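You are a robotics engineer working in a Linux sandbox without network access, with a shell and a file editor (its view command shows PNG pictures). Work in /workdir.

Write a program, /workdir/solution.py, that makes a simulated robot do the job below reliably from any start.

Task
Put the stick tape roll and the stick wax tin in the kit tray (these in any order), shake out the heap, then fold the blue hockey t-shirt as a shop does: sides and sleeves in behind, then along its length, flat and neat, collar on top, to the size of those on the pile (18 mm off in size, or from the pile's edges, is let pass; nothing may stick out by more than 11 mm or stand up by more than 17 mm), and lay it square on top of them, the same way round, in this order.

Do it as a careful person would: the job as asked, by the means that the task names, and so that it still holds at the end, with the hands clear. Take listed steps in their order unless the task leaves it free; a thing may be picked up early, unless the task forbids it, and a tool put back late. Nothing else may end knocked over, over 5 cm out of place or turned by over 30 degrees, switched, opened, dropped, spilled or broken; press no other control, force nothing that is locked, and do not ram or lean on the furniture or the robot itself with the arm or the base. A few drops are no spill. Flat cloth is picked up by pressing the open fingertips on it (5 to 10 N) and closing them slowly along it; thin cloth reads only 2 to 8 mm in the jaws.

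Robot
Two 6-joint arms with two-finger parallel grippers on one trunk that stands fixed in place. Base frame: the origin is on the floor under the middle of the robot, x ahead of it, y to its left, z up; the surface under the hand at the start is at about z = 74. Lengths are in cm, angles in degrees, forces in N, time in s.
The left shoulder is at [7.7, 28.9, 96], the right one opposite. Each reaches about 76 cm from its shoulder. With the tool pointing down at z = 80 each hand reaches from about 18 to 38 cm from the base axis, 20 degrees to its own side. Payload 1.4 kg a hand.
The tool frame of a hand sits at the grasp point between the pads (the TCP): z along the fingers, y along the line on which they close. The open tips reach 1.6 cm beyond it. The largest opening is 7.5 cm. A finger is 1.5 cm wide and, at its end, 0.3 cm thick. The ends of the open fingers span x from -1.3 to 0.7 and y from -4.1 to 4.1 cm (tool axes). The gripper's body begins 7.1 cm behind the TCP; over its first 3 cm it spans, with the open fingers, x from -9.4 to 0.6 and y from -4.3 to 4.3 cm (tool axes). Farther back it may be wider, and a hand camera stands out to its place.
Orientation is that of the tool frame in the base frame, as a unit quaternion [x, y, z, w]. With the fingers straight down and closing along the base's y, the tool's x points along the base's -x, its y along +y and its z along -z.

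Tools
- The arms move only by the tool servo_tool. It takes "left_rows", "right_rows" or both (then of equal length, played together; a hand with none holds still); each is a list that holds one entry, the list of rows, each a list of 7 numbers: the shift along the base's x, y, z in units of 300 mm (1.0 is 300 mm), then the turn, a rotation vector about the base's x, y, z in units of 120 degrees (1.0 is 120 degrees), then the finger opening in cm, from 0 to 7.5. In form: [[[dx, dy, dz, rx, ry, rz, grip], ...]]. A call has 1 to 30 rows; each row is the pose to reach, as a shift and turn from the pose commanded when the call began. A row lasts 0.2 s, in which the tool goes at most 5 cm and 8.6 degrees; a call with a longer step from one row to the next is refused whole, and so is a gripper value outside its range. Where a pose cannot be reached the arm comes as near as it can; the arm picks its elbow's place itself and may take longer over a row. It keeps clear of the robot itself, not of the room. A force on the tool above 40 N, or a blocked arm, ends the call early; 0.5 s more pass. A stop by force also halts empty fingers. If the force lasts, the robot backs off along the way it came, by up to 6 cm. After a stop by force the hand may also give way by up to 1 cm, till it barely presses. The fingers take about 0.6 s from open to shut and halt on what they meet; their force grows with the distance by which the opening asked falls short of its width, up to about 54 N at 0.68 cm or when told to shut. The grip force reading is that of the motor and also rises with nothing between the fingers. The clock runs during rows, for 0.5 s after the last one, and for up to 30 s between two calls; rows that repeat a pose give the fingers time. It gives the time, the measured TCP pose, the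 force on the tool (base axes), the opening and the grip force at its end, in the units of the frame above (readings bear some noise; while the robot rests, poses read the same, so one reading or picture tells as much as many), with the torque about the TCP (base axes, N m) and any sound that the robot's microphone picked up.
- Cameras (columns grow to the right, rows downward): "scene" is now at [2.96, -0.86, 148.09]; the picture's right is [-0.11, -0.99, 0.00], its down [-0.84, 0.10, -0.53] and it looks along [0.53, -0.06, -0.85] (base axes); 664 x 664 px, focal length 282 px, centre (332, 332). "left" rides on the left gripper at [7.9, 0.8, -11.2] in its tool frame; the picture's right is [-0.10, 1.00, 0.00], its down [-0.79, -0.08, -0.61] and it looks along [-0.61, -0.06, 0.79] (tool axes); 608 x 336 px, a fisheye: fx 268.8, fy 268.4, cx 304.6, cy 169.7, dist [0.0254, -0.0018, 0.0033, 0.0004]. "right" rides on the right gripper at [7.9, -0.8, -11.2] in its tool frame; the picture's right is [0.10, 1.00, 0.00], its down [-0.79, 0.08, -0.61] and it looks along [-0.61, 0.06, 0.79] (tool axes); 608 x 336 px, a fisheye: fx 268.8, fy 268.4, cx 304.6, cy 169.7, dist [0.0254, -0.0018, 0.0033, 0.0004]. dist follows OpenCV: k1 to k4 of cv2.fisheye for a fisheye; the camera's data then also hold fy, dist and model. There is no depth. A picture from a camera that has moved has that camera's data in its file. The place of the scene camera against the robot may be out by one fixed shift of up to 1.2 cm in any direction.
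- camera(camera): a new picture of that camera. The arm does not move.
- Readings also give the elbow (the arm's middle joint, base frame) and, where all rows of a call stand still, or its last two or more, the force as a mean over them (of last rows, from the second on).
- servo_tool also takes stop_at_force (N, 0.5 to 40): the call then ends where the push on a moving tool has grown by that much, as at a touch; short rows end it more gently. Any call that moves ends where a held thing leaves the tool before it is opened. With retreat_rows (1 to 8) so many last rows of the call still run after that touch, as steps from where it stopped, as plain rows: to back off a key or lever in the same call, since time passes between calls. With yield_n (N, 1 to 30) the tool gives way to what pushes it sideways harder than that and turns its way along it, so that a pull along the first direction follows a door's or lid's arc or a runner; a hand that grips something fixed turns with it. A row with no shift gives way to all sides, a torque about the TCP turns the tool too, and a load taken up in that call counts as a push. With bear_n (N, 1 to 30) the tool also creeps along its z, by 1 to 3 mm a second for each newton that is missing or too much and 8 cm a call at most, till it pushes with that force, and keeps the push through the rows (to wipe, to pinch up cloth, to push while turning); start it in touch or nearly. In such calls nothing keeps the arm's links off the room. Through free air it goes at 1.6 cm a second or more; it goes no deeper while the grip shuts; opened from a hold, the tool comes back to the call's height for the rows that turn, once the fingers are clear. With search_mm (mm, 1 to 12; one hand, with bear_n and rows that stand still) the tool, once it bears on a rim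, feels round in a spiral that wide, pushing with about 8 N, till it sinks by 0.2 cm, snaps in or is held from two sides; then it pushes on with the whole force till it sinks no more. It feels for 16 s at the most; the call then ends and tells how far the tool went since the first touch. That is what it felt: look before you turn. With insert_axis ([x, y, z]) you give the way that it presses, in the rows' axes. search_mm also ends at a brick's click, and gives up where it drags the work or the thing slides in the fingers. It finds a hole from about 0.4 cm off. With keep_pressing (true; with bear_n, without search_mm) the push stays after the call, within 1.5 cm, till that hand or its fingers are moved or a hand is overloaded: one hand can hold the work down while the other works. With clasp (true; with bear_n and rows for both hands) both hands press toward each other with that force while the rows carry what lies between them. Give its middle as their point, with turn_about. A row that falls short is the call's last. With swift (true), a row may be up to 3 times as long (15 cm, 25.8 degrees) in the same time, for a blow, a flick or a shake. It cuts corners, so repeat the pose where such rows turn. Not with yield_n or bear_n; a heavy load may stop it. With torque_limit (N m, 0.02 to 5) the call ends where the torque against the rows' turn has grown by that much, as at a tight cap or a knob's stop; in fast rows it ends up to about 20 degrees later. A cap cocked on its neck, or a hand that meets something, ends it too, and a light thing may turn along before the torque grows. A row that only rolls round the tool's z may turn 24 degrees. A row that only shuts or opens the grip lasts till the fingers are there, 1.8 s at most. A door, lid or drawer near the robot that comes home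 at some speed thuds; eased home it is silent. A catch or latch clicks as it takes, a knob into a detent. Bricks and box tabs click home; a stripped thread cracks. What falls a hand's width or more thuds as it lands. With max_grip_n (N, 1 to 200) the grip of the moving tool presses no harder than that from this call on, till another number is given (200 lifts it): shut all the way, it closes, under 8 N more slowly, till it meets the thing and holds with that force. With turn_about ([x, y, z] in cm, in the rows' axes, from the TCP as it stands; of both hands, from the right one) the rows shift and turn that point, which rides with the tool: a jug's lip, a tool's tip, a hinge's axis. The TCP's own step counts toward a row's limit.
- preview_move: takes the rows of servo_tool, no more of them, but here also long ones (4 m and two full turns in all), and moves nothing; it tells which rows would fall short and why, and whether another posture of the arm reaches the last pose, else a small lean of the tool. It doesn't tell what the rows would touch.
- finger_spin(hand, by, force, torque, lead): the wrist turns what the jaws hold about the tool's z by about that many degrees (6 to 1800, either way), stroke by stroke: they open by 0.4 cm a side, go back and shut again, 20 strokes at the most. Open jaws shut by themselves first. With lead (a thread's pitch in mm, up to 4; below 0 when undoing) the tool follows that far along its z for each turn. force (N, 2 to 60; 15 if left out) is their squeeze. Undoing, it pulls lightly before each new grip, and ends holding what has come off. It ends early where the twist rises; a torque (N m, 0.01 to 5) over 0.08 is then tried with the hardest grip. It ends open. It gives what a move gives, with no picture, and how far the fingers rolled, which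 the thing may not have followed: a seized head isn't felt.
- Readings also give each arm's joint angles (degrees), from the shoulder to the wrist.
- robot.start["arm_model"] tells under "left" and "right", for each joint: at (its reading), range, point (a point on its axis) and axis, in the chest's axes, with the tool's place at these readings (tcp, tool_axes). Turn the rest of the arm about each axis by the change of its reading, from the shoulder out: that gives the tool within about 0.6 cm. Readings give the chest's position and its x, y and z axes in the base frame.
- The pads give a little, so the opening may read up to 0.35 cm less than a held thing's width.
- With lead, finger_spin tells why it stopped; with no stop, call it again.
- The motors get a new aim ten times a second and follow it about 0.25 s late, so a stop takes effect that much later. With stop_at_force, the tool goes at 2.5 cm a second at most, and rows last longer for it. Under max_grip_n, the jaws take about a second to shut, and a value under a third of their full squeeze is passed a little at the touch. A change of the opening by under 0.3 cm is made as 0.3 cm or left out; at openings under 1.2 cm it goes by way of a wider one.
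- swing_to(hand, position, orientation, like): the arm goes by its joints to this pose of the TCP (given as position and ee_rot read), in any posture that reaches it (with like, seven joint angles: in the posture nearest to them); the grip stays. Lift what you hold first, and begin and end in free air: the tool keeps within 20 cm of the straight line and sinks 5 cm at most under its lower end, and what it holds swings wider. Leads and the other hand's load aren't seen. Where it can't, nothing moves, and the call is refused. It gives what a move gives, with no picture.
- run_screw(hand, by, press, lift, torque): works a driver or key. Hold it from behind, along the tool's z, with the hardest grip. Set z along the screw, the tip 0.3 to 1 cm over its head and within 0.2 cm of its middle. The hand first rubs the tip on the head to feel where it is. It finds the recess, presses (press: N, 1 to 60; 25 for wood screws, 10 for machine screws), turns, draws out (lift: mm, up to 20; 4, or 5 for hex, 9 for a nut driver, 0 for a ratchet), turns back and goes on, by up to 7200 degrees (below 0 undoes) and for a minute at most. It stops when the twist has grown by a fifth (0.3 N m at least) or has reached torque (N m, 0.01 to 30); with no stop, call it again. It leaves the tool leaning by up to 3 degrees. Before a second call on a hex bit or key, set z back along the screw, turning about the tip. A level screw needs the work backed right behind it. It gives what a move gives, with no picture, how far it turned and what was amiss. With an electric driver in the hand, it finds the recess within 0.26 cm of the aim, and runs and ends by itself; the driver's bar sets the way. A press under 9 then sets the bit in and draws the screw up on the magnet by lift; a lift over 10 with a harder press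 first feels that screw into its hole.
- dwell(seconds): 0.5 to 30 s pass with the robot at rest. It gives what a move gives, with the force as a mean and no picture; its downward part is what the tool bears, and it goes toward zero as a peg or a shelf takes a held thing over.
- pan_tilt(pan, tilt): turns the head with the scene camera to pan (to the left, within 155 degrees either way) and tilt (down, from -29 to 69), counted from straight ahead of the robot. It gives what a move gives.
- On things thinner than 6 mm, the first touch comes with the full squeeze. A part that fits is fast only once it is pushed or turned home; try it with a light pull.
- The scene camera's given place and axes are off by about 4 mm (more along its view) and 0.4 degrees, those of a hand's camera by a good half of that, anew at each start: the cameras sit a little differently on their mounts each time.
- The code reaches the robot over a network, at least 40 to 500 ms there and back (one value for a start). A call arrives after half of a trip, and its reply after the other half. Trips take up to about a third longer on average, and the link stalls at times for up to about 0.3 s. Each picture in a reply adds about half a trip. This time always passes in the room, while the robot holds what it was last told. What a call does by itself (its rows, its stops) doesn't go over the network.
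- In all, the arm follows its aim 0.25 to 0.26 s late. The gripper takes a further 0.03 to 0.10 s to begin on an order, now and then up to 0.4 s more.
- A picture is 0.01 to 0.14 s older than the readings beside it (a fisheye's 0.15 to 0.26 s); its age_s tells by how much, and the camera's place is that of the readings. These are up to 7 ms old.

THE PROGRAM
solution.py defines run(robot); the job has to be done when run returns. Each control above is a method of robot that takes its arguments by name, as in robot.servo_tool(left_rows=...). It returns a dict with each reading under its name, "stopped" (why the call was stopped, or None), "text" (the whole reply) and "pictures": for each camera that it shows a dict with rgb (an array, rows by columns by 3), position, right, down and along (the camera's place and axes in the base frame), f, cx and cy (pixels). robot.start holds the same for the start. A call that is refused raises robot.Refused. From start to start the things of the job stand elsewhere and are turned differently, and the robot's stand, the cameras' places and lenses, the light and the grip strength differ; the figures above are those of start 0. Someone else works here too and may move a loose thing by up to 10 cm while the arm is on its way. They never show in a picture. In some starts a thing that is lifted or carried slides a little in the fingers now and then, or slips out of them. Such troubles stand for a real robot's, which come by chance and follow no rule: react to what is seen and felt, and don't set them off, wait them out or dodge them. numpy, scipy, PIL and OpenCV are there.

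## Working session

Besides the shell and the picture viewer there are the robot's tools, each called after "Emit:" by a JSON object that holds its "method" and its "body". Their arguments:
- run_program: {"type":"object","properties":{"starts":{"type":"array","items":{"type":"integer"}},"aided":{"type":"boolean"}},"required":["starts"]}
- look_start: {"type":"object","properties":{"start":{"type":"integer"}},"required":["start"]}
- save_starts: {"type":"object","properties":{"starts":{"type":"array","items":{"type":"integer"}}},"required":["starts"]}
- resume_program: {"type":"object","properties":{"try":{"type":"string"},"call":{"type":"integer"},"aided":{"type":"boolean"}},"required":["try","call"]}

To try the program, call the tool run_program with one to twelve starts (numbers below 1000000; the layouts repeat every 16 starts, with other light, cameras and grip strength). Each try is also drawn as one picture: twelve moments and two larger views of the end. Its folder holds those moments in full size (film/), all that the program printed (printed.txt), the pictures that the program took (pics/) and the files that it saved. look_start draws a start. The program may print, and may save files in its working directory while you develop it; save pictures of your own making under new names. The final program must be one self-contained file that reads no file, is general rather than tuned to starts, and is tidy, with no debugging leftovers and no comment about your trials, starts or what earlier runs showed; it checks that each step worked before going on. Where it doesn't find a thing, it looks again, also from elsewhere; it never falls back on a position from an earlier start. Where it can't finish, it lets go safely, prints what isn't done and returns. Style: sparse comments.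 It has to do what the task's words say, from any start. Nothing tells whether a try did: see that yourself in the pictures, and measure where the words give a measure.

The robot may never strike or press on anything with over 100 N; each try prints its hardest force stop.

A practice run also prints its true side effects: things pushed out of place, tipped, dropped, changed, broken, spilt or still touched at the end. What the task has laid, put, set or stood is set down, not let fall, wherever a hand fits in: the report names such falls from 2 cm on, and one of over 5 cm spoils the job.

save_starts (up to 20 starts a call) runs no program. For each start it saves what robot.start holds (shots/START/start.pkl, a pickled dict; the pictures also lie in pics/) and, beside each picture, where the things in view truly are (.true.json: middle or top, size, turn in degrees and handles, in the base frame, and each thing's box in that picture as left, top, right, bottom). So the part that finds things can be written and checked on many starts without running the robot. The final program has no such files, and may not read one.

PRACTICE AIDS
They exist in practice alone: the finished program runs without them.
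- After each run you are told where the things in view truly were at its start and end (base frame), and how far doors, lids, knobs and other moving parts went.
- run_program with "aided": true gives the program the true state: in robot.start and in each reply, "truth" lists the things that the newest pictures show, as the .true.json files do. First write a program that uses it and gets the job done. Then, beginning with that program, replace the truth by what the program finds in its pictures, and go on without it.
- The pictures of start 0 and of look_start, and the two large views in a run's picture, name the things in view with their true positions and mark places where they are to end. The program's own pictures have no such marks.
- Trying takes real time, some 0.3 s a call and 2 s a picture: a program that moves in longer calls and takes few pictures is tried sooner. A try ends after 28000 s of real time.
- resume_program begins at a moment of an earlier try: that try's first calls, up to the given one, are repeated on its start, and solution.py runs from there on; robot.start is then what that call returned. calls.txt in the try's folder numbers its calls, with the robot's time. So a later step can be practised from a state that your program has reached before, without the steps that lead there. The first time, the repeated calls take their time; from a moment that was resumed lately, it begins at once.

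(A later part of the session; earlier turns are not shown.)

```bash
cd /workdir; cat dev/moves.py dev/fold.py
```

```text
# ---------------------------------------------------------------- handling cloth

HOVER = 2.8
PITCHES = (0, 6, -6, 12, -12, 18, -18, 24, 29, 33, 37, 40, 43)


def can_stand(A, hand, p, R, spare=0.0):
    """Whether the fingertips can come down at p, and spare cm farther out."""
    at = xyz(p + A.offset[hand], TABLE) - TIP * R[:, 2]
    camera = at + R @ CAMERA
    if A.tray and camera[2] < TABLE + 7 and distance_to_box(A.tray, TRAY, camera) < 3.5:
        return False
    return all(margin(hand, at + d, R) >= 2.5 for d in (xyz(spare * dirv(radial(hand, at)), 0), HOVER * UP - [1.4, 0, 0]))


def stance(A, hand, points, yaw, slack=40):
    """Cost and tool axes for the fingertips to stand level at the points, closing across the line of yaw or nearly."""
    points, found = np.reshape(points, (-1, 2)), [(math.inf, None)]
    for off in range(-slack, slack + 1, 10):
        for facing in (yaw + off, yaw + off + 180):
            turned = abs(wrap(facing - radial(hand, points.mean(0))))
            for pitch, spare in ((pitch, spare) for spare in (2.0, 0.7) for pitch in PITCHES if turned < 112):
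                R = tool(facing, pitch)
                if all(can_stand(A, hand, p, R, spare) for p in points):
                    gap = min(gap_between(**{**A.cmd, hand: (xyz(p + A.offset[hand], TABLE) - TIP * R[:, 2], R)}) for p in points)
                    cost = abs(off) * min(1, 45 / slack) ** 2 + 0.8 * abs(pitch) + 0.1 * turned - 15 * spare + 20 * max(3 - gap, 0)
                    found.append((cost, R))
                    break
    return min(found, key=lambda f: f[0])


def pitch_of(R):
    return math.degrees(math.asin(R[:2, 2] @ dirv(yaw_of(R))))


def sight(A, hand, p, mask, height, trust):
    """Learns how far from the scene camera's places the hand finds the cloth, trusting the distance in part."""
    shift, misfit = shift_of_outline(A.close_up(hand), mask, p, A.offset[hand], height + A.floor[hand])
    facing = dirv(yaw_of(A.cmd[hand][1]))
    log('  outline', hand, 'at', p, 'was', A.offset[hand], 'now', shift, 'misfit', misfit, 'pitch', pitch_of(A.cmd[hand][1]), 'yaw', heading(facing))  # DEV
    found = misfit < 0.9 and norm(shift) < 6
    if found:
        A.offset[hand] = shift + facing * (facing @ (A.offset[hand] - shift)) * (1 - trust)
    return found


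def touch(A, hand, p, R, opening, mask=None, thick=0.3, force=6, tilt=0):
    """Sets the open fingertips on the cloth at p, the hand's camera correcting the place. Returns where they are."""
    if R is None:
        raise Trouble('the cloth is out of reach')
    over = xyz(p + A.offset[hand], TABLE + thick + HOVER) - TIP * R[:, 2]
    if norm(over - A.cmd[hand][0]) < 6:
        A.move(hand, over, R, opening, n=2)
    else:
        A.travel({hand: (over, R, opening)}, clear=TABLE + 10 + 2 * thick)
    if mask is not None and not sight(A, hand, p, mask, thick, np.interp(pitch_of(R), (10, 40), (1, 0.35))) and thick < 0.5:
        raise Trouble('the t-shirt is not where it was')
    steeper = (tool(yaw_of(R), pitch) for pitch in np.arange(pitch_of(R), 47, 2))
    R = rot(xyz(dirv(yaw_of(R)), 0), tilt) @ next((R2 for R2 in steeper if can_stand(A, hand, p, R2, 1.2)), R)
    aim = xyz(p + A.offset[hand] - 1.8 * R[:2, 2], TABLE + A.floor[hand] + 0.6)
    low = A.tip(hand) + aim - A.felt_tip(hand) - TIP * R[:, 2]
    before = A.last[hand + '_ft_force'][2]
    for again in (False, True):
        rows = A.line(hand, A.cmd[hand][0] + (2.0 + thick) * UP) if again else []
        A.play({hand: rows + [(low + lift * UP, R, opening) for lift in (1.2 + thick, 0.6, 0)]})
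        for _ in range(3):
            A.play({hand: [A.now(hand)] * 4}, bear_n=force)
            if A.last[hand + '_ft_force'][2] - before > 0.4 * force:
                break
        A.floor[hand] = float(np.clip(A.felt_tip(hand)[2] - TABLE - 0.2, -0.3, 1.2))
        if mask is None or thick > 1.3 or not sight(A, hand, p, mask, thick, 0.8):
            return p
        miss = p + A.offset[hand] - A.felt_tip(hand)[:2]
        state(A, hand, 'touch'); log('    miss', miss, 'along, across', Frame((0, 0), yaw_of(R)).local(miss))  # DEV
        if again or norm(miss) < 0.9:
            return p - miss
        low = low + xyz(miss, 0)


def holds(A, hand):
    return A.grip[hand] == 0 and 0.03 < A.width(hand) < 2.5


def pinch(A, hand, p, yaw, inward, mask, opening=2.8, thick=0.3, least=0.15, **leeway):
    """Pinches the cloth at p; after a miss, farther in, wider and tilted. Returns the point that the inner finger took."""
    usual = A.offset[hand]
    for force, tilt, enough in ((6, 0, least), (8, 5, least), (8, -5, least / 2), (10, 0, 0)):
        R = stance(A, hand, p, yaw, **leeway)[1]
        taken = touch(A, hand, p, R, opening, mask, thick, force, tilt)
        at, R = A.cmd[hand]
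        openings = [*np.arange(opening - 0.6, 1.25, -0.6), 0, 0]
        A.play({hand: [(at + 0.02 * (-1) ** i * UP, R, g) for i, g in enumerate(openings)]}, bear_n=force)
        state(A, hand, 'shut')  # DEV
        at = A.cmd[hand][0]
        for lift in (0.0, 0.5, 1.0):
            if A.width(hand) > 0.03 and (A.last[hand + '_grasp_force'] < 30 or A.width(hand) > 1.5):
                A.move(hand, at + lift * UP, grip=0, n=3)
                state(A, hand, 'wait')  # DEV
        state(A, hand, 'closed' if holds(A, hand) and A.width(hand) >= enough else f'MISS{tilt}')  # DEV
        if holds(A, hand) and A.width(hand) >= enough:
            A.offset[hand] = (A.offset[hand] + usual) / 2
            return taken + R[:2, 1] * np.sign(R[:2, 1] @ inward) * opening / 2
        A.move(hand, grip=opening)
        p, opening = p + inward, min(opening + 0.4, 7.5)
    raise Trouble('the cloth does not come up in the fingers')


def make_way(A, hand, shift=(0, 0)):
    """Raises what the hand holds a little and leans the wrist out of the other arm's way."""
    p, R = A.cmd[hand]
    A.move(hand, *giving_way(hand, p + xyz(shift, 2.0), tool(yaw_of(R)), 28), n=3)


def check_hold(A, hands):
    if not all(holds(A, h) for h in hands):
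        raise Trouble('the cloth has slipped from the fingers')


def carry(A, paths, step=3.5, **options):
    for _ in range(3):
        whole = A.glide(paths, step, **options)
        check_hold(A, paths)
        if whole or max(norm(A.felt_tip(h) - points[-1]) for h, (points, _) in paths.items()) < 3.5:
            return
        if 'force' in str(A.last['stopped']):
            break
        paths = {h: ([p for p in points if norm(p - points[-1]) <= norm(A.tip(h) - points[-1])], R) for h, (points, R) in paths.items()}
    raise Trouble('the move with the cloth was cut short')


def nudge(A, shifts, step=1.5):
    carry(A, {h: ([A.tip(h) + shift], A.cmd[h][1]) for h, shift in shifts.items()}, step)


def to_height(A, hand, height):
    return UP * (TABLE + A.floor[hand] + height - A.felt_tip(hand)[2])


def let_go(A, onward, opening=2.5):
    """Opens, strokes on along the given shifts to uncurl the cloth's end, and lifts."""
    rows = {}
    for h, shift in onward.items():
        tip, R = A.tip(h), A.cmd[h][1]
        way = [tip + xyz(shift, 0) * k + UP * z for k, z in ((0.5, 0.1), (1, 0.4), (1.2, 3), (1.2, 7))]
        rows[h] = [(*A.cmd[h], opening)] + [(*tip_pose(h, p, R, 1.0), opening) for p in way]
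    A.play(kept_apart(rows) if len(rows) == 2 else rows)


def set_down(A, hands, height=3.0):
    if hands:
        A.glide({h: ([A.tip(h) + UP * min(to_height(A, h, height)[2], -0.1)], A.cmd[h][1]) for h in hands})
        let_go(A, {h: (0, 0) for h in hands}, 4.0)


def slide(A, start, end):
    """Presses on the folded cloth at start and draws it over the table."""
    options = {h: stance(A, h, [start, *through([start, end], n=3)], heading(end - start), 30) for h in SIDE}
    hand = min(options, key=lambda h: options[h][0])
    touch(A, hand, start, options[hand][1], 7.0, force=4)
    at, R = A.cmd[hand]
    A.play({hand: [(at + xyz(p - start, 0), R, 7.0) for p in through([start, end + 1.5 * unit(end - start)], 1.8)]}, bear_n=4)
    state(A, hand, 'slid'); log('    wanted', end + A.offset[hand])  # DEV
    A.play({hand: [(*tip_pose(hand, A.tip(hand) + z * UP, A.cmd[hand][1], 1.0), 7.0) for z in (2, 6)]})


# ---------------------------------------------------------------- where to fold

HALF = np.array([9.5, 9.7])
HELD = np.array([(1.8, 15.2), (33.8, 21.9)])
LENGTH = 48.6
LEFT_AT_HEM, RIGHT_AT_HEM = ('left', 'right'), ('right', 'left')


def strain(hand, points, height=0.0, facing=None):
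    """How awkward it is for the fingertips to be at the points."""
    points = np.reshape(points, (-1, 2))
    if facing is not None:
        height -= 0.13 * beyond(abs(wrap(facing - radial(hand, points[0]), 180)), 15)
    far = stretch_to(hand, points)
    over = beyond(far, 58 + height)
    return float((over + 0.5 * over ** 2 + 4 * beyond(22 + 0.4 * np.clip(far - 44, 0, 16), points[:, 0])).sum())


def crowding(boxes, points, room):
    short = [beyond(room, distance_to_box(box, size, points).min()) for box, size in zip(boxes, (TRAY, PILE)) if box]
    return float(sum(3 * s + 1.5 * s ** 2 for s in short))


def hem_hold(A, G, s):
    """The point of the side seam nearest to the hem that lies on the table."""
    return G(1.8 + beyond(A.edge + 1, G(1.8, s * 16.4)[0]), s * 16.4)


def side_cost(A, boxes, G, s, hands):
    """For taking up the side s of the t-shirt at G, with one hand at the hem corner and one at the cuff."""
    hem, cuff = hem_hold(A, G, s), G(33.2, s * 23.1)
    camera = cuff - 12 * dirv(radial(hands[1], cuff))
    return (strain(hands[0], hem, np.interp(hem[0], (30, 50), (-5, 0))) + strain(hands[1], cuff, 1.5)
            + beyond(G.local(hem)[0], 2.5) ** 1.5 + crowding(boxes, np.array([hem, cuff]), 5)
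            + crowding(boxes, camera, 4) * (stretch_to(hands[1], cuff) > 57))


def turned_in_cost(G, s, hands):
    return sum(strain(h, G(a, s * (2 * half - b - 1.5)), 3) for h, (a, b), half in zip(hands, HELD, HALF))


def shoulder_pull(A, G):
    """How far the strip at G has to slide toward its hem for both hands to reach its shoulders, and at what cost."""
    def cost(pull):
        return (sum(strain(h, G(46.4 - pull, s * 9.5), -1, G.yaw - s * 32) for h, s in SIDE.items())
                + beyond(A.edge - 13, G(-pull, 0)[0]) ** 1.5 + 0.15 * pull + 2 * (pull > 0))

    pull = min(range(0, 31, 2), key=cost)
    return pull, cost(pull)


def rolling_place(A, G):
    """How far along its length the strip at G has to move for the last fold, and at what cost."""
    def cost(ahead):
        hands = sum(strain(h, G(ahead + 44, s * 8.3), 12 + 6 * math.sin(math.radians(G.yaw))) + strain(h, G(ahead + 5, s * 8.3), 2)
                    for h, s in SIDE.items())
        return hands + 0.6 * (beyond(A.edge + 0.5, G(ahead, np.array([-10, 10]))[:, 0]) ** 1.5).sum() + 0.03 * ahead

    ahead = min(range(-10, 30, 2), key=cost)
    return ahead, cost(ahead)


def plan_first_side(A, F, tray):
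    """Cost, place and hands for drawing the open t-shirt by its left side to where all the folds are within reach."""
    boxes = (tray, A.pile)

    def cost(q, hands):
        G = Frame(q, q[2])
        rim = np.concatenate([G(np.arange(0, 52, 3.0), b) for b in (-10.4, 10.4)])
        moved = norm(G.o - F.o) + 0.4 * abs(G.yaw - F.yaw)
        return (strain(hands[1], G(33.8, 19.4), 13) + turned_in_cost(G, 1, hands) + side_cost(A, boxes, G, -1, LEFT_AT_HEM)
                + turned_in_cost(G, -1, LEFT_AT_HEM) + shoulder_pull(A, G)[1] + rolling_place(A, G)[1] + crowding(boxes, rim, 2.5)
                + 0.1 * moved + 0.25 * abs(G.yaw - F.yaw) + 12 * (moved > 0) + 2 * beyond(G.o[0], F.o[0] + 0.2 * (G.o - F.o)[1]))

    options = []
    for hands in (LEFT_AT_HEM, RIGHT_AT_HEM):
        start = min(((F.o[0], y, yaw) for y in range(-16, 5, 4) for yaw in (-12, -4, 4)), key=lambda q: cost(q, hands))
        for q in (climb(lambda q: -cost(q, hands), start, (2, 3, 4), 3)[0], (*F.o, F.yaw)):
            options.append((cost(q, hands) + side_cost(A, boxes, F, 1, hands), Frame(q, q[2]), hands))
    return min(options, key=lambda o: o[0])


# ---------------------------------------------------------------- folding

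def take_side(A, F, mask, s, hands):
    """Returns the points of the t-shirt that the hands hold, as (a, distance from the middle line)."""
    H, S = fit_part(mask, F, (4, s * 18)), fit_part(mask, F, (34, s * 24))
    H, cuff = F if F(0, s * 18)[0] < A.edge else H, Frame(S(32.6, s * 24.23), S.yaw + s * 28)
    log('  parts', H(0, s * 18) - F(0, s * 18), H.yaw - F.yaw, S(33, s * 24) - F(33, s * 24), S.yaw - F.yaw)  # DEV
    seam = hem_hold(A, H, s) + np.arange(9)[:, None] * H.u
    corner = next((p for p in seam if stance(A, hands[0], p - [0.5, 0], F.yaw + s * 25, 50)[1] is not None), seam[-1])
    at_hem = pinch(A, hands[0], corner, F.yaw + s * 25, 0.3 * F.u - 0.5 * s * F.v, mask, slack=50)
    make_way(A, hands[0], -s * F.v)
    at_cuff = pinch(A, hands[1], cuff(0, -s * 1.4), cuff.yaw, -0.6 * s * cuff.v, mask)
    return np.array([H.local(at_hem), S.local(at_cuff)]) * [1, s]


def turn_in(A, G, s, hands, held, aims):
    """Folds the held side over, the hands' cameras telling how wide the flap is."""
    paths = {}
    for h, (a, b), aim, slant in zip(hands, held, aims, (20, 28)):
        first, crest = A.tip(h), 1.7 + 0.58 * (b - 9.8)
        end = G(a + 0.4, s * (2 * aim - b + 2.7), 2.6 + A.floor[h]) + xyz(A.offset[h], 0)
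        arch = [xyz(first + (end - first) * t, max(TABLE + A.floor[h] + crest * k, first[2] * (t < 0.6)))
                for t, k in ((0.1, 0.5), (0.28, 0.9), (0.5, 1), (0.78, 0.72))]
        paths[h] = ([*arch, end], facing_within(h, end, G.yaw - s * slant))
    carry(A, paths, 3.0)
    for look in range(2):
        shifts = {}
        for h, (a, b), aim in zip(hands, held, aims):
            view, tip, z = A.close_up(h), A.felt_tip(h)[:2], 0.6 + A.floor[h]
            flap = middling(cloth_ends(view, tip + np.arange(-5, 4.1)[:, None] * G.u, s * G.v, z, b - 3))
            wide = 0.75 * (look == 0) if flap is None else b - 1.5 - flap - aim
            if h == hands[0]:
                hem = middling(cloth_ends(view, tip - s * np.arange(2.5, 6)[:, None] * G.v, -G.u, z - 0.3, a + 6))
                along = 0.0 if hem is None else np.clip(a + 0.4 - hem, -3, 3)
            log('  flap', h, 'held', a, b, 'aim', aim, 'flap', flap, 'wide', wide, 'hem', hem, 'tip', A.felt_tip(h), 'floor', A.floor[h], 'pitch', pitch_of(A.cmd[h][1]))  # DEV
            shifts[h] = xyz(along * G.u - s * G.v * np.clip(1.8 * wide, -3, 6), 0) + to_height(A, h, 2.0)
        if look and max(map(norm, shifts.values())) < 1.0:
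            break
        nudge(A, shifts)
    facts(A, 'held', True)  # DEV
    let_go(A, {h: -2.5 * s * G.v for h in SIDE})
    return G


def fold_first_side(A, view, mask, F):
    cost, G, hands = plan_first_side(A, F, A.tray)
    log('place', G.o, G.yaw, hands, cost, 'without the tray', plan_first_side(A, F, None)[0])  # DEV
    if in_the_way(A.tray) and cost > plan_first_side(A, F, None)[0] + 8 and clear_tray(A):
        return F
    held = take_side(A, F, mask, 1, hands)
    if norm(G.o - F.o) > 0:
        ends = {h: G(a, b - 0.22 * z, z) + xyz(A.offset[h], 0) for h, (a, b), z in zip(hands, held, (4.0, 11.5))}
        carry(A, {h: ([xyz(0.8 * A.tip(h) + 0.2 * end, end[2]), end], tool(G.yaw)) for h, end in ends.items()}, 2.0)
        facts(A, 'drawn', True)  # DEV
    return turn_in(A, G, 1, hands, held, HALF - 1.0)


def fold_line(view, F):
    """How far the cloth goes to the left at the hem and at the sleeves."""
    return [middling(cloth_ends(view, F(a, 0 * a), F.v, 0.8, 32)) for a in (np.arange(1.5, 12), np.arange(28.0, 44))]


def fold_second_side(A, view, mask, F):
    """Makes up for what the first fold is too wide or too narrow."""
    aims = HALF - [0.3, 0] + np.clip(HALF - fold_line(view, F), -2.4, 2.4)
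    log('   first', cloth_ends(view, F(np.arange(1.5, 48, 3), np.zeros(16)), F.v, 0.8, 22), aims)  # DEV
    return turn_in(A, F, -1, LEFT_AT_HEM, take_side(A, F, mask, -1, LEFT_AT_HEM), aims)


def fold_strip(A, view, mask, F):
    """Slides the strip within reach if it has to, or else folds it along its length."""
    pull = shoulder_pull(A, F)[0]
    log('pull', pull, rolling_place(A, F))  # DEV
    if pull:
        a = next((a for a in range(6 + pull // 3, 44) if F(a - pull, 0)[0] > max(A.edge + 2.5, 24)), 44)
        slide(A, F(a, 0), F(a - pull, 0))
        return F
    points = GRID[mask]
    for h, s in SIDE.items():
        out = dirv(F.yaw + s * 58)
        corner = points[np.argsort(points @ out)[-6:]].mean(0)
        pinch(A, h, corner - 1.6 * out, F.yaw - s * 32, -0.6 * out, mask, 3.0, 0.9, slack=20)
    return roll_over(A, F)


def roll_over(A, F):
    """Draws the strip into place and rolls its upper half over the lower, low enough to keep the sleeves in."""
    a, b = np.array([F.local(A.felt_tip(h) - xyz(A.offset[h], 0)) for h in SIDE]).T
    span, yaws = abs(b[0] - b[1]) / 2 - 0.2, {h: yaw_of(A.cmd[h][1]) for h in SIDE}

    def over(G, way, face=85):
        return {h: ([G(a, s * span, z + A.floor[h]) + xyz(A.offset[h], 0) for a, z in way],
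                    facing_within(h, G(way[-1][0], s * span), yaws[h] + wrap(G.yaw - s * face - yaws[h], 180))) for h, s in SIDE.items()}

    draw = max(rolling_place(A, Frame(F(0, b.mean()), F.yaw))[0], 1)
    H = Frame(F(draw, b.mean()), F.yaw)
    carry(A, over(H, [(a.mean() - draw + 1, 3), (44, 8)], 32), 2.5)
    lower = A.scene().plan('blue', TABLE + 0.6) & drawn(H(np.array([4, 22, 22, 4]), np.array([-18, -18, 18, 18])))
    facts(A, 'ahead'); log('HEM', 'draw', draw, H.o, H.yaw, 'span', span, area(lower))  # DEV
    if area(lower) > 300:
        seen = oblong(GRID[lower], F.yaw)[0]
        log('HEM', seen.o, seen.yaw)  # DEV
        if abs(seen.yaw - F.yaw) < 14 and abs(H.local(seen.o)[1]) < 6:
            H = Frame(seen(-4, 0), seen.yaw)
    carry(A, over(H, [(35, 7.5), (24, 7.5)]), 3.5)
    carry(A, over(H, [(15, 8), (9, 7.5)]), 3.5)
    for look in range(2):
        to_hem, to_side = {}, {}
        for h, s in SIDE.items():
            view, tip, z = A.close_up(h), A.felt_tip(h)[:2], 0.6 + A.floor[h]
            hem = middling(cloth_ends(view, tip - s * np.arange(0.0, 4)[:, None] * H.v, -H.u, z, 15))
            to_hem[h] = H.local(tip - A.offset[h])[0] if hem is None else hem
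            to_side[s] = middling(cloth_ends(view, tip - (to_hem[h] - np.arange(0.7, 3, 0.5))[:, None] * H.u, s * H.v, z, 6))
            log('  sights', h, hem, to_side[s], H.local(tip - A.offset[h]))  # DEV
        sideways = 0.0 if None in to_side.values() else np.clip((to_side[1] - to_side[-1]) / 2, -2.5, 2.5)
        if look: break  # DEV
        ends = {h: A.tip(h) + xyz(H.u * (5.0 - to_hem[h]) + H.v * sideways, 0) for h in SIDE}
        carry(A, {h: ([end, end + to_height(A, h, 2.8)], A.cmd[h][1]) for h, end in ends.items()}, 1.5)
    facts(A, 'down', True)  # DEV
    let_go(A, {h: -2.5 * H.u for h in SIDE})
    return Frame(H(24, 0), H.yaw + 180)
```

```bash
cd /workdir; cat dev/heap.py dev/tow.py
```

```text
# ---------------------------------------------------------------- shaking out

MIDLINE = -2.0


def shake(A, hands):
    A.play({h: [(A.cmd[h][0] - 9 * k * UP, A.cmd[h][1], 0) for k in (1, 1, 0, 0, 1, 1, 0, 0, 0, 0)] for h in hands}, swift=True)
    check_hold(A, hands)


def rising(start, top):
    return [xyz((start + top) / 2, 0.25 * start[2] + 0.75 * top[2]), top]


def draw_out(A, hand, height=14):
    """Lifts the t-shirt in one hand, shakes it, and trails it over the table toward that hand's own side."""
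    top = np.array([max(A.edge + 12, 37), -17 * SIDE[hand], TABLE + 60])
    end = top + (-1, SIDE[hand] * (50 - 0.5 * (height - 14)), height - 60)
    A.park(OTHER[hand])
    carry(A, {hand: (rising(A.tip(hand), top), tool(radial(hand, top)))}, 4.5)
    shake(A, [hand])
    carry(A, {hand: (rising(top, end), tool(radial(hand, end)))}, 4.0)


def take_corner(A, hand, mask, corner, opening=3.4, thick=0.6):
    inward = inward_at(mask, corner)
    return pinch(A, hand, corner + (1.0 + 0.4 * opening) * inward, heading(inward), inward, mask, opening, thick, slack=90)


def reaches(A, hand, mask, corner):
    p = corner + 2.4 * inward_at(mask, corner)
    return p[0] > A.edge + 1 and not crowding((A.tray, A.pile), p, 3) and stance(A, hand, p, radial(hand, p), 30)[1] is not None


def take_tail(A, hand):
    """The end that the other hand has trailed is the corner of the t-shirt farthest from its hold."""
    mask, hold = A.scene().cloth(), A.felt_tip(OTHER[hand])[:2]
    corners = sorted(corners_of(mask), key=lambda p: -norm(p - hold))
    tail = next((p for p in corners[:3] if norm(p - hold) > 15 and reaches(A, hand, mask, p)), None)
    facts(A, 'streak'); log('  tail', hand, tail, np.array(corners[:3]).ravel())  # DEV
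    if tail is None:
        raise Trouble('no corner has come out')
    take_corner(A, hand, mask, tail)


def abreast(span, way):
    """Paths for hands that stay span apart. way: (x, height)."""
    return {h: ([np.array([x, MIDLINE + s * span / 2, TABLE + z]) for x, z in way], tool(0)) for h, s in SIDE.items()}


def stretch(A, height, least, most):
    """Raises the t-shirt between the hands, draws it taut and shakes it. Returns the hands' distance."""
    least = min(least, norm(A.felt_tip('left') - A.felt_tip('right')) - 1)
    carry(A, {h: (rising(A.tip(h), p), R) for h, ((p,), R) in abreast(least, [(50, height)]).items()}, 4.0)
    A.glide(abreast(most, [(50, height)]), 1.0, stop_at_force=9)
    span = float(norm(A.felt_tip('left') - A.felt_tip('right')))
    log('TAUT', span, bool(A.last['stopped']), A.width('left'), A.width('right'))  # DEV
    carry(A, abreast(span - 4, [(50, height)]))
    shake(A, SIDE)
    facts(A, 'taut', True)  # DEV
    return span


def take_far_corners(A, mask):
    """Works from corner to corner till the hands hold two that are far apart. Returns their distance."""
    centre = GRID[mask].mean(0)
    rim = sorted([*corners_of(mask), *to_base(max(contours(mask), key=len)[::20, 0])], key=lambda p: -norm(p - centre))
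    hand, p = next(((h, p) for p in rim for h in sorted(SIDE, key=lambda h: stretch_to(h, p)) if reaches(A, h, mask, p)), (None, None))
    if hand is None:
        raise Trouble('the t-shirt is out of reach')
    take_corner(A, hand, mask, p, 4.5, 1.5)
    draw_out(A, hand)
    take_tail(A, OTHER[hand])
    set_down(A, [hand], 6)
    return walk_corners(A, OTHER[hand])


def walk_corners(A, hand):
    for enough in (51.5, 51.5, 50, 47):
        draw_out(A, hand, 22)
        take_tail(A, OTHER[hand])
        span = stretch(A, 44, 44, 62)
        if span > enough:
            return span
        A.move(hand, grip=4.0, n=3)
        hand = OTHER[hand]
    raise Trouble('the t-shirt does not hang open')


def hem_in_reach(A, view, mask, headings):
    """The hem's corner for each hand, and the hem's frame."""
    hems = find_hems(mask, grown(view.plan('seen'), -3))
    log('  hems', *[(round(m, 2), H.o, round(H.yaw), round(w, 1)) for m, H, w in hems[:2]])  # DEV
    for misfit, H, width in hems:
        ends = [H(1.9 + beyond(A.edge + 1, H(1.9, b)[0]) * (abs(H.yaw) < 30), b) for b in (width / 2 - 1.8, 1.8 - width / 2)]
        ends = dict(zip(SIDE, sorted(ends, key=lambda p: -p[1])))
        if (misfit < 0.7 and min(abs(wrap(H.yaw - a)) for a in headings) < 35
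                and all(p[0] > A.edge and stance(A, h, p, H.yaw)[1] is not None for h, p in ends.items())):
            return ends, H
    return None


def find_the_hem(A, span):
    """Laid down by two opposite corners, the t-shirt shows a free sleeve; laid down by both sleeves, its hem."""
    x = max(A.edge + 1.5, 27)
    for _ in range(4):
        carry(A, abreast(span - 2, [(72, 42), (70, 34), (x + 6, 8), (x, 3.5)]), 4.0)
        view = A.scene()
        mask = view.cloth()
        facts(A, 'across')  # DEV
        hem = hem_in_reach(A, view, mask, (180,))
        if hem:
            set_down(A, SIDE, 2.0)
            return mask, *hem
        apex = max(corners_of(mask), key=lambda p: p[0])
        hand = min(SIDE, key=lambda h: norm(A.felt_tip(h)[:2] - apex))
        log('  apex', apex, hand)  # DEV
        shift = np.array([0.0, SIDE[hand] * min(2.0 * beyond(stretch_to(hand, apex), 61), 10), 0.0])
        if norm(shift) > 2:
            nudge(A, {h: shift for h in SIDE}, 2.5)
            mask = A.scene().cloth()
            apex = max(corners_of(mask), key=lambda p: p[0])
        set_down(A, [hand])
        take_corner(A, hand, mask, apex)
        span = stretch(A, 44, 44, 62)
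        if span < 48:
            A.move(OTHER[hand], grip=4.0, n=3)
            span = walk_corners(A, hand)
    raise Trouble('the hem does not come out')


def change_hands(A):
    """Turns the hanging t-shirt about: lays it across, and takes each corner with the other hand."""
    near = max(A.edge + 3, 29)
    xs = {'left': near + 26, 'right': near}
    carry(A, {h: ([np.array([x, 3 * SIDE[h] - 12, TABLE + 51])], None) for h, x in xs.items()}, 3.5)
    carry(A, {h: ([np.array([x, y, TABLE + z]) for y, z in ((-20, 45), (-20, 36), (-4, 8), (2, 3.5))], None) for h, x in xs.items()}, 4.0)
    places = {OTHER[h]: A.felt_tip(h)[:2] - A.offset[h] for h in SIDE}
    let_go(A, {h: (0, 2.0) for h in SIDE})
    A.park()
    mask = A.scene().cloth()
    facts(A, 'swap'); log('  swap', places, np.array(corners_of(mask)[:5]).ravel())  # DEV
    for h in LEFT_AT_HEM:
        take_corner(A, h, mask, min(corners_of(mask), key=lambda p: norm(p - places[h] - [0, 2])), 3.0, 0.4)
        if h == 'left':
            make_way(A, h)


def hang_by_the_hem(A):
    """Returns the hands' distance, or None if the print cannot be made to face the robot."""
    for turned in (False, True):
        if turned:
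            change_hands(A)
        span = stretch(A, 55, 29, 35) - 1.5
        if print_shows(A.scene(), [(x, MIDLINE + y, TABLE + z) for x in (46, 54) for y in (-12, 12) for z in (10, 36)]):
            return span
    return None


def lay_by_the_hem(A, mask, ends, H):
    """Shakes the t-shirt by its hem corners and lays it on its print. Where it won't lie open, the hands keep it."""
    for h, p in ends.items():
        pinch(A, h, p, H.yaw, 0.5 * unit(H(12, 0) - p), mask)
    x = max(A.edge + 1.0, 27)
    for attempt, limit in enumerate(OPT.get('limits', (0.45, 0.6, 0.8))):
        span = hang_by_the_hem(A)
        if span is None:
            break
        for way, step, swift in OPT['ways'][attempt % len(OPT['ways'])]:
            carry(A, abreast(span, [(max(a, x + (z > 5) * 4), z) for a, z in way]), step, **({'swift': True} if swift else {}))
        view = A.scene()
        mask = view.cloth(0.4)
        F, misfit = fit_shirt(mask, 0, 0, grown(view.plan('seen'), -3) & ~overhang(A))
        COUNT['laid'] = 1; facts(A, 'laid'); log('LAID', F.o, F.yaw, 'misfit', misfit, 'print', print_area(view, mask))  # DEV
        if misfit < limit:
            carry(A, {h: ([A.tip(h) + to_height(A, h, 1.6)], A.cmd[h][1]) for h in SIDE})
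            let_go(A, {h: (-1.0, 1.5 * s) for h, s in SIDE.items()})
            return True
    return False


def shake_out(A, view, mask, _):
    if clear_tray(A):
        return None
    hem = hem_in_reach(A, view, mask, (0, 180))
    if not hem:
        span = take_far_corners(A, mask)
    elif lay_by_the_hem(A, mask, *hem):
        return None
    else:
        A.move('right', grip=4.0, n=3)
        span = walk_corners(A, 'left')
    if not lay_by_the_hem(A, *find_the_hem(A, span)):
        raise Trouble('the t-shirt does not lie open')
    return None


def recover(A):
    """Gets whatever the hands still hold back onto the table."""
    holding = [h for h in SIDE if holds(A, h)]
    empty = [h for h in SIDE if h not in holding]
    if any(A.felt_tip(h)[2] > TABLE + 15 or A.felt_tip(h)[0] < A.edge for h in holding):
        empty, holding = empty + holding[1:], holding[:1]
        A.play({h: [(*A.cmd[h], 4.0)] * 2 for h in empty})
        try:
            draw_out(A, holding[0])
        except Trouble:
            pass
    set_down(A, holding)
    A.play({h: [(*A.cmd[h], 4.0)] for h in SIDE})


# ---------------------------------------------------------------- onto the pile

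STACKED = object()


def towing_path(A, start, goal, trail):
    """The hand's places and headings that take the point trailing it from start to goal, each (point, heading)."""
    t = np.linspace(0, 1, 41)
    distance = norm(goal[0] - start[0])

    def roll(q):
        headings = np.interp(t, np.linspace(0, 1, 9), [start[1], *q[1:], goal[1]])
        steps = dirv((headings[1:] + headings[:-1]) / 2) * q[0] / 40
        points = start[0] + np.r_[[[0, 0]], np.cumsum(steps, 0)]
        return points + trail * dirv(headings), headings, points

    def residuals(q):
        hand, headings, points = roll(q)
        late = 1 + 2 * np.clip(1.5 - (1 - t[1:]) * distance / 16, 0, 1)
        return np.r_[6 * (points[-1] - goal[0]), 2 * beyond(stretch_to('right', hand), 70), 0.15 * (q[0] - distance),
                     0.06 * late * np.diff(headings), beyond(min(A.edge + 8, start[0][0]), points[:, 0])]

    bearing = goal[1] + wrap(heading(goal[0] - start[0]) - goal[1])
    guess = np.interp(np.arange(1, 8), (0, 3, 5, 8), (start[1], bearing, bearing, goal[1]))
    bounds = ([0, *(guess - 30 - 2 * distance)], [1.6 * distance + 5, *(guess + 30 + 2 * distance)])
    return roll(least_squares(residuals, [distance, *guess], bounds=bounds).x)


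def stack(A, view, mask, F):
    """Tows the folded t-shirt by a corner at its fold, so that it swings round and comes to lie on the pile."""
    A.park('right', angle=85)
    view = A.scene()
    A.pile = pile = find_pile(view) or A.pile
    mask = view.cloth(1.2)
    F, length, sides = oblong(GRID[mask], F.yaw)
    size = np.array([length, np.median(np.diff(sides))])
    facts(A, 'packet'); log('PACKET', F.o, F.yaw, size, 'print', print_area(view, mask, 2.0), 'pile', pile.o, pile.yaw, '\n', sides.T)  # DEV
    F, goal = Frame(F(length / 2, 0), F.yaw), Frame(pile(0.5, 0), pile.yaw + 1.6)
    inset, opening, across = OPT.get('tow', ((2.4, 2.4), 7.2, None))
    held = np.array([-length / 2, np.median(sides[:3, 0])]) + inset
    reach, slant = norm(held), heading(held)
    trail = reach + 77 / reach

    def trailing(P, lead=0.0):
        return P(*held) - trail * dirv(P.yaw + slant - lead), P.yaw + slant - lead

    def cost(back):
        P = Frame(F(-back, 0), F.yaw)
        hand, headings, _ = towing_path(A, trailing(P), trailing(goal, 3.5), trail)
        swept = [box_corners(Frame(p - reach * dirv(a), a - slant), size, [0]) for p, a in zip(hand[:20], headings)]
        hit = beyond(2.0, distance_to_box(A.tray, TRAY, np.concatenate(swept)).min()) if A.tray else 0
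        return strain('right', P(*held), 0, P.yaw + slant) + 6 * hit + 0.2 * back + 6 * (back > 0) + crowding((A.tray, pile), P(*held), 8)

    back = min((0, *range(6, 40, 4)), key=cost)
    log('back', back, [round(cost(b)) for b in (0, *range(6, 40, 4))])  # DEV
    if back:
        slide(A, F(-2, 0), F(-2 - back, 0))
        return F
    pinch(A, 'right', F(*held), F.yaw + (across or slant), -0.3 * dirv(F.yaw + slant), mask, opening, 1.2, 0.3, slack=20)
    twist = wrap(yaw_of(A.cmd['right'][1]) - F.yaw - slant)

    def ground(points):
        drape = PILE_TOP * np.clip(1.15 - distance_to_box(pile, PILE, points) / 8, 0, 1)
        return np.maximum(drape, A.felt_tip('right')[2] - TABLE - 1.2 - 0.4 * norm(points - F(*held)))

    for stop in OPT.get('stops', (32, 15, 7, 0)):
        hand, headings, points = towing_path(A, trailing(F), trailing(goal, 3.5), trail)
        left = np.linspace(1, 0, len(points)) * norm(np.diff(points, axis=0)).sum()
        n = max(int((left >= stop).sum()), 2)
        hand += A.tip('right')[:2] - hand[0]
        hand = base_of('right') + (hand - base_of('right')) * np.minimum(1, 71 / stretch_to('right', hand))[:, None]
        lift = np.clip(np.maximum((14 - distance_to_box(pile, PILE, hand)) / 9, (stretch_to('right', hand) - 56) / 10), 0, 1)
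        z = TABLE + A.floor['right'] + 1.8 + lift * np.interp(left, (3, 14), (PILE_TOP, OPT.get('lift', 5.5)))
        way = through(np.c_[hand, z, headings / 20][:n], 3.0)
        rows = [(*tip_pose('right', p[:3], facing_within('right', p, 20 * p[3] + twist), 3), 0) for p in way]
        A.play({'right': rows})
        check_hold(A, ['right'])
        guess = Frame(points[n - 1] + (trail - reach) * dirv(headings[n - 1]), headings[n - 1] - slant)
        F = guess
        F, cover = fit_packet(A.scene(), guess, size, ground)
        if cover < 0.6 or abs(F.yaw - guess.yaw) > 35:
            F = guess
        facts(A, 'tow'); state(A, 'right', 'tow'); log('TOW', stop, 'guess', goal.local(guess.o), guess.yaw - goal.yaw, 'seen', goal.local(F.o), F.yaw - goal.yaw, 'cover', cover)  # DEV
    for _ in range(2):
        along, across = Frame(F.o, F.yaw + slant).local(goal.o)
        share = (trail - reach) / trail
        swing = (across * share + math.radians(goal.yaw - F.yaw) * trail * 0.35) / (share ** 2 + 0.35)
        shift = Frame((0, 0), F.yaw + slant)(np.clip(0.8 * along, -2.5, 0.0), 0.8 * swing)
        if norm(shift) < 0.5 or cover < 0.6:
            break
        nudge(A, {'right': xyz(shift * min(1, 4 / norm(shift)), 0)})
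        F, cover = fit_packet(A.scene(), F, size, ground)
        log('TRIM', shift, 'seen', goal.local(F.o), F.yaw - goal.yaw, 'cover', cover)  # DEV
    A.close_up('right')  # DEV
    let_go(A, {'right': (0, 0)}, 0.75 * opening)
    A.park(angle=85)
    F, cover = fit_packet(A.scene(), F, size, ground=lambda points: np.full(len(points), PILE_TOP))
    facts(A, 'end'); log('END', goal.local(F.o), F.yaw - goal.yaw, cover)  # DEV
    A.travel({'right': (*tip_pose('right', xyz(pile.o - 5 * dirv(radial('right', pile.o)), TABLE + 30), tool(radial('right', pile.o), -5)), 7.5)}); A.close_up('right'); A.park(angle=85)  # DEV
    return STACKED
```

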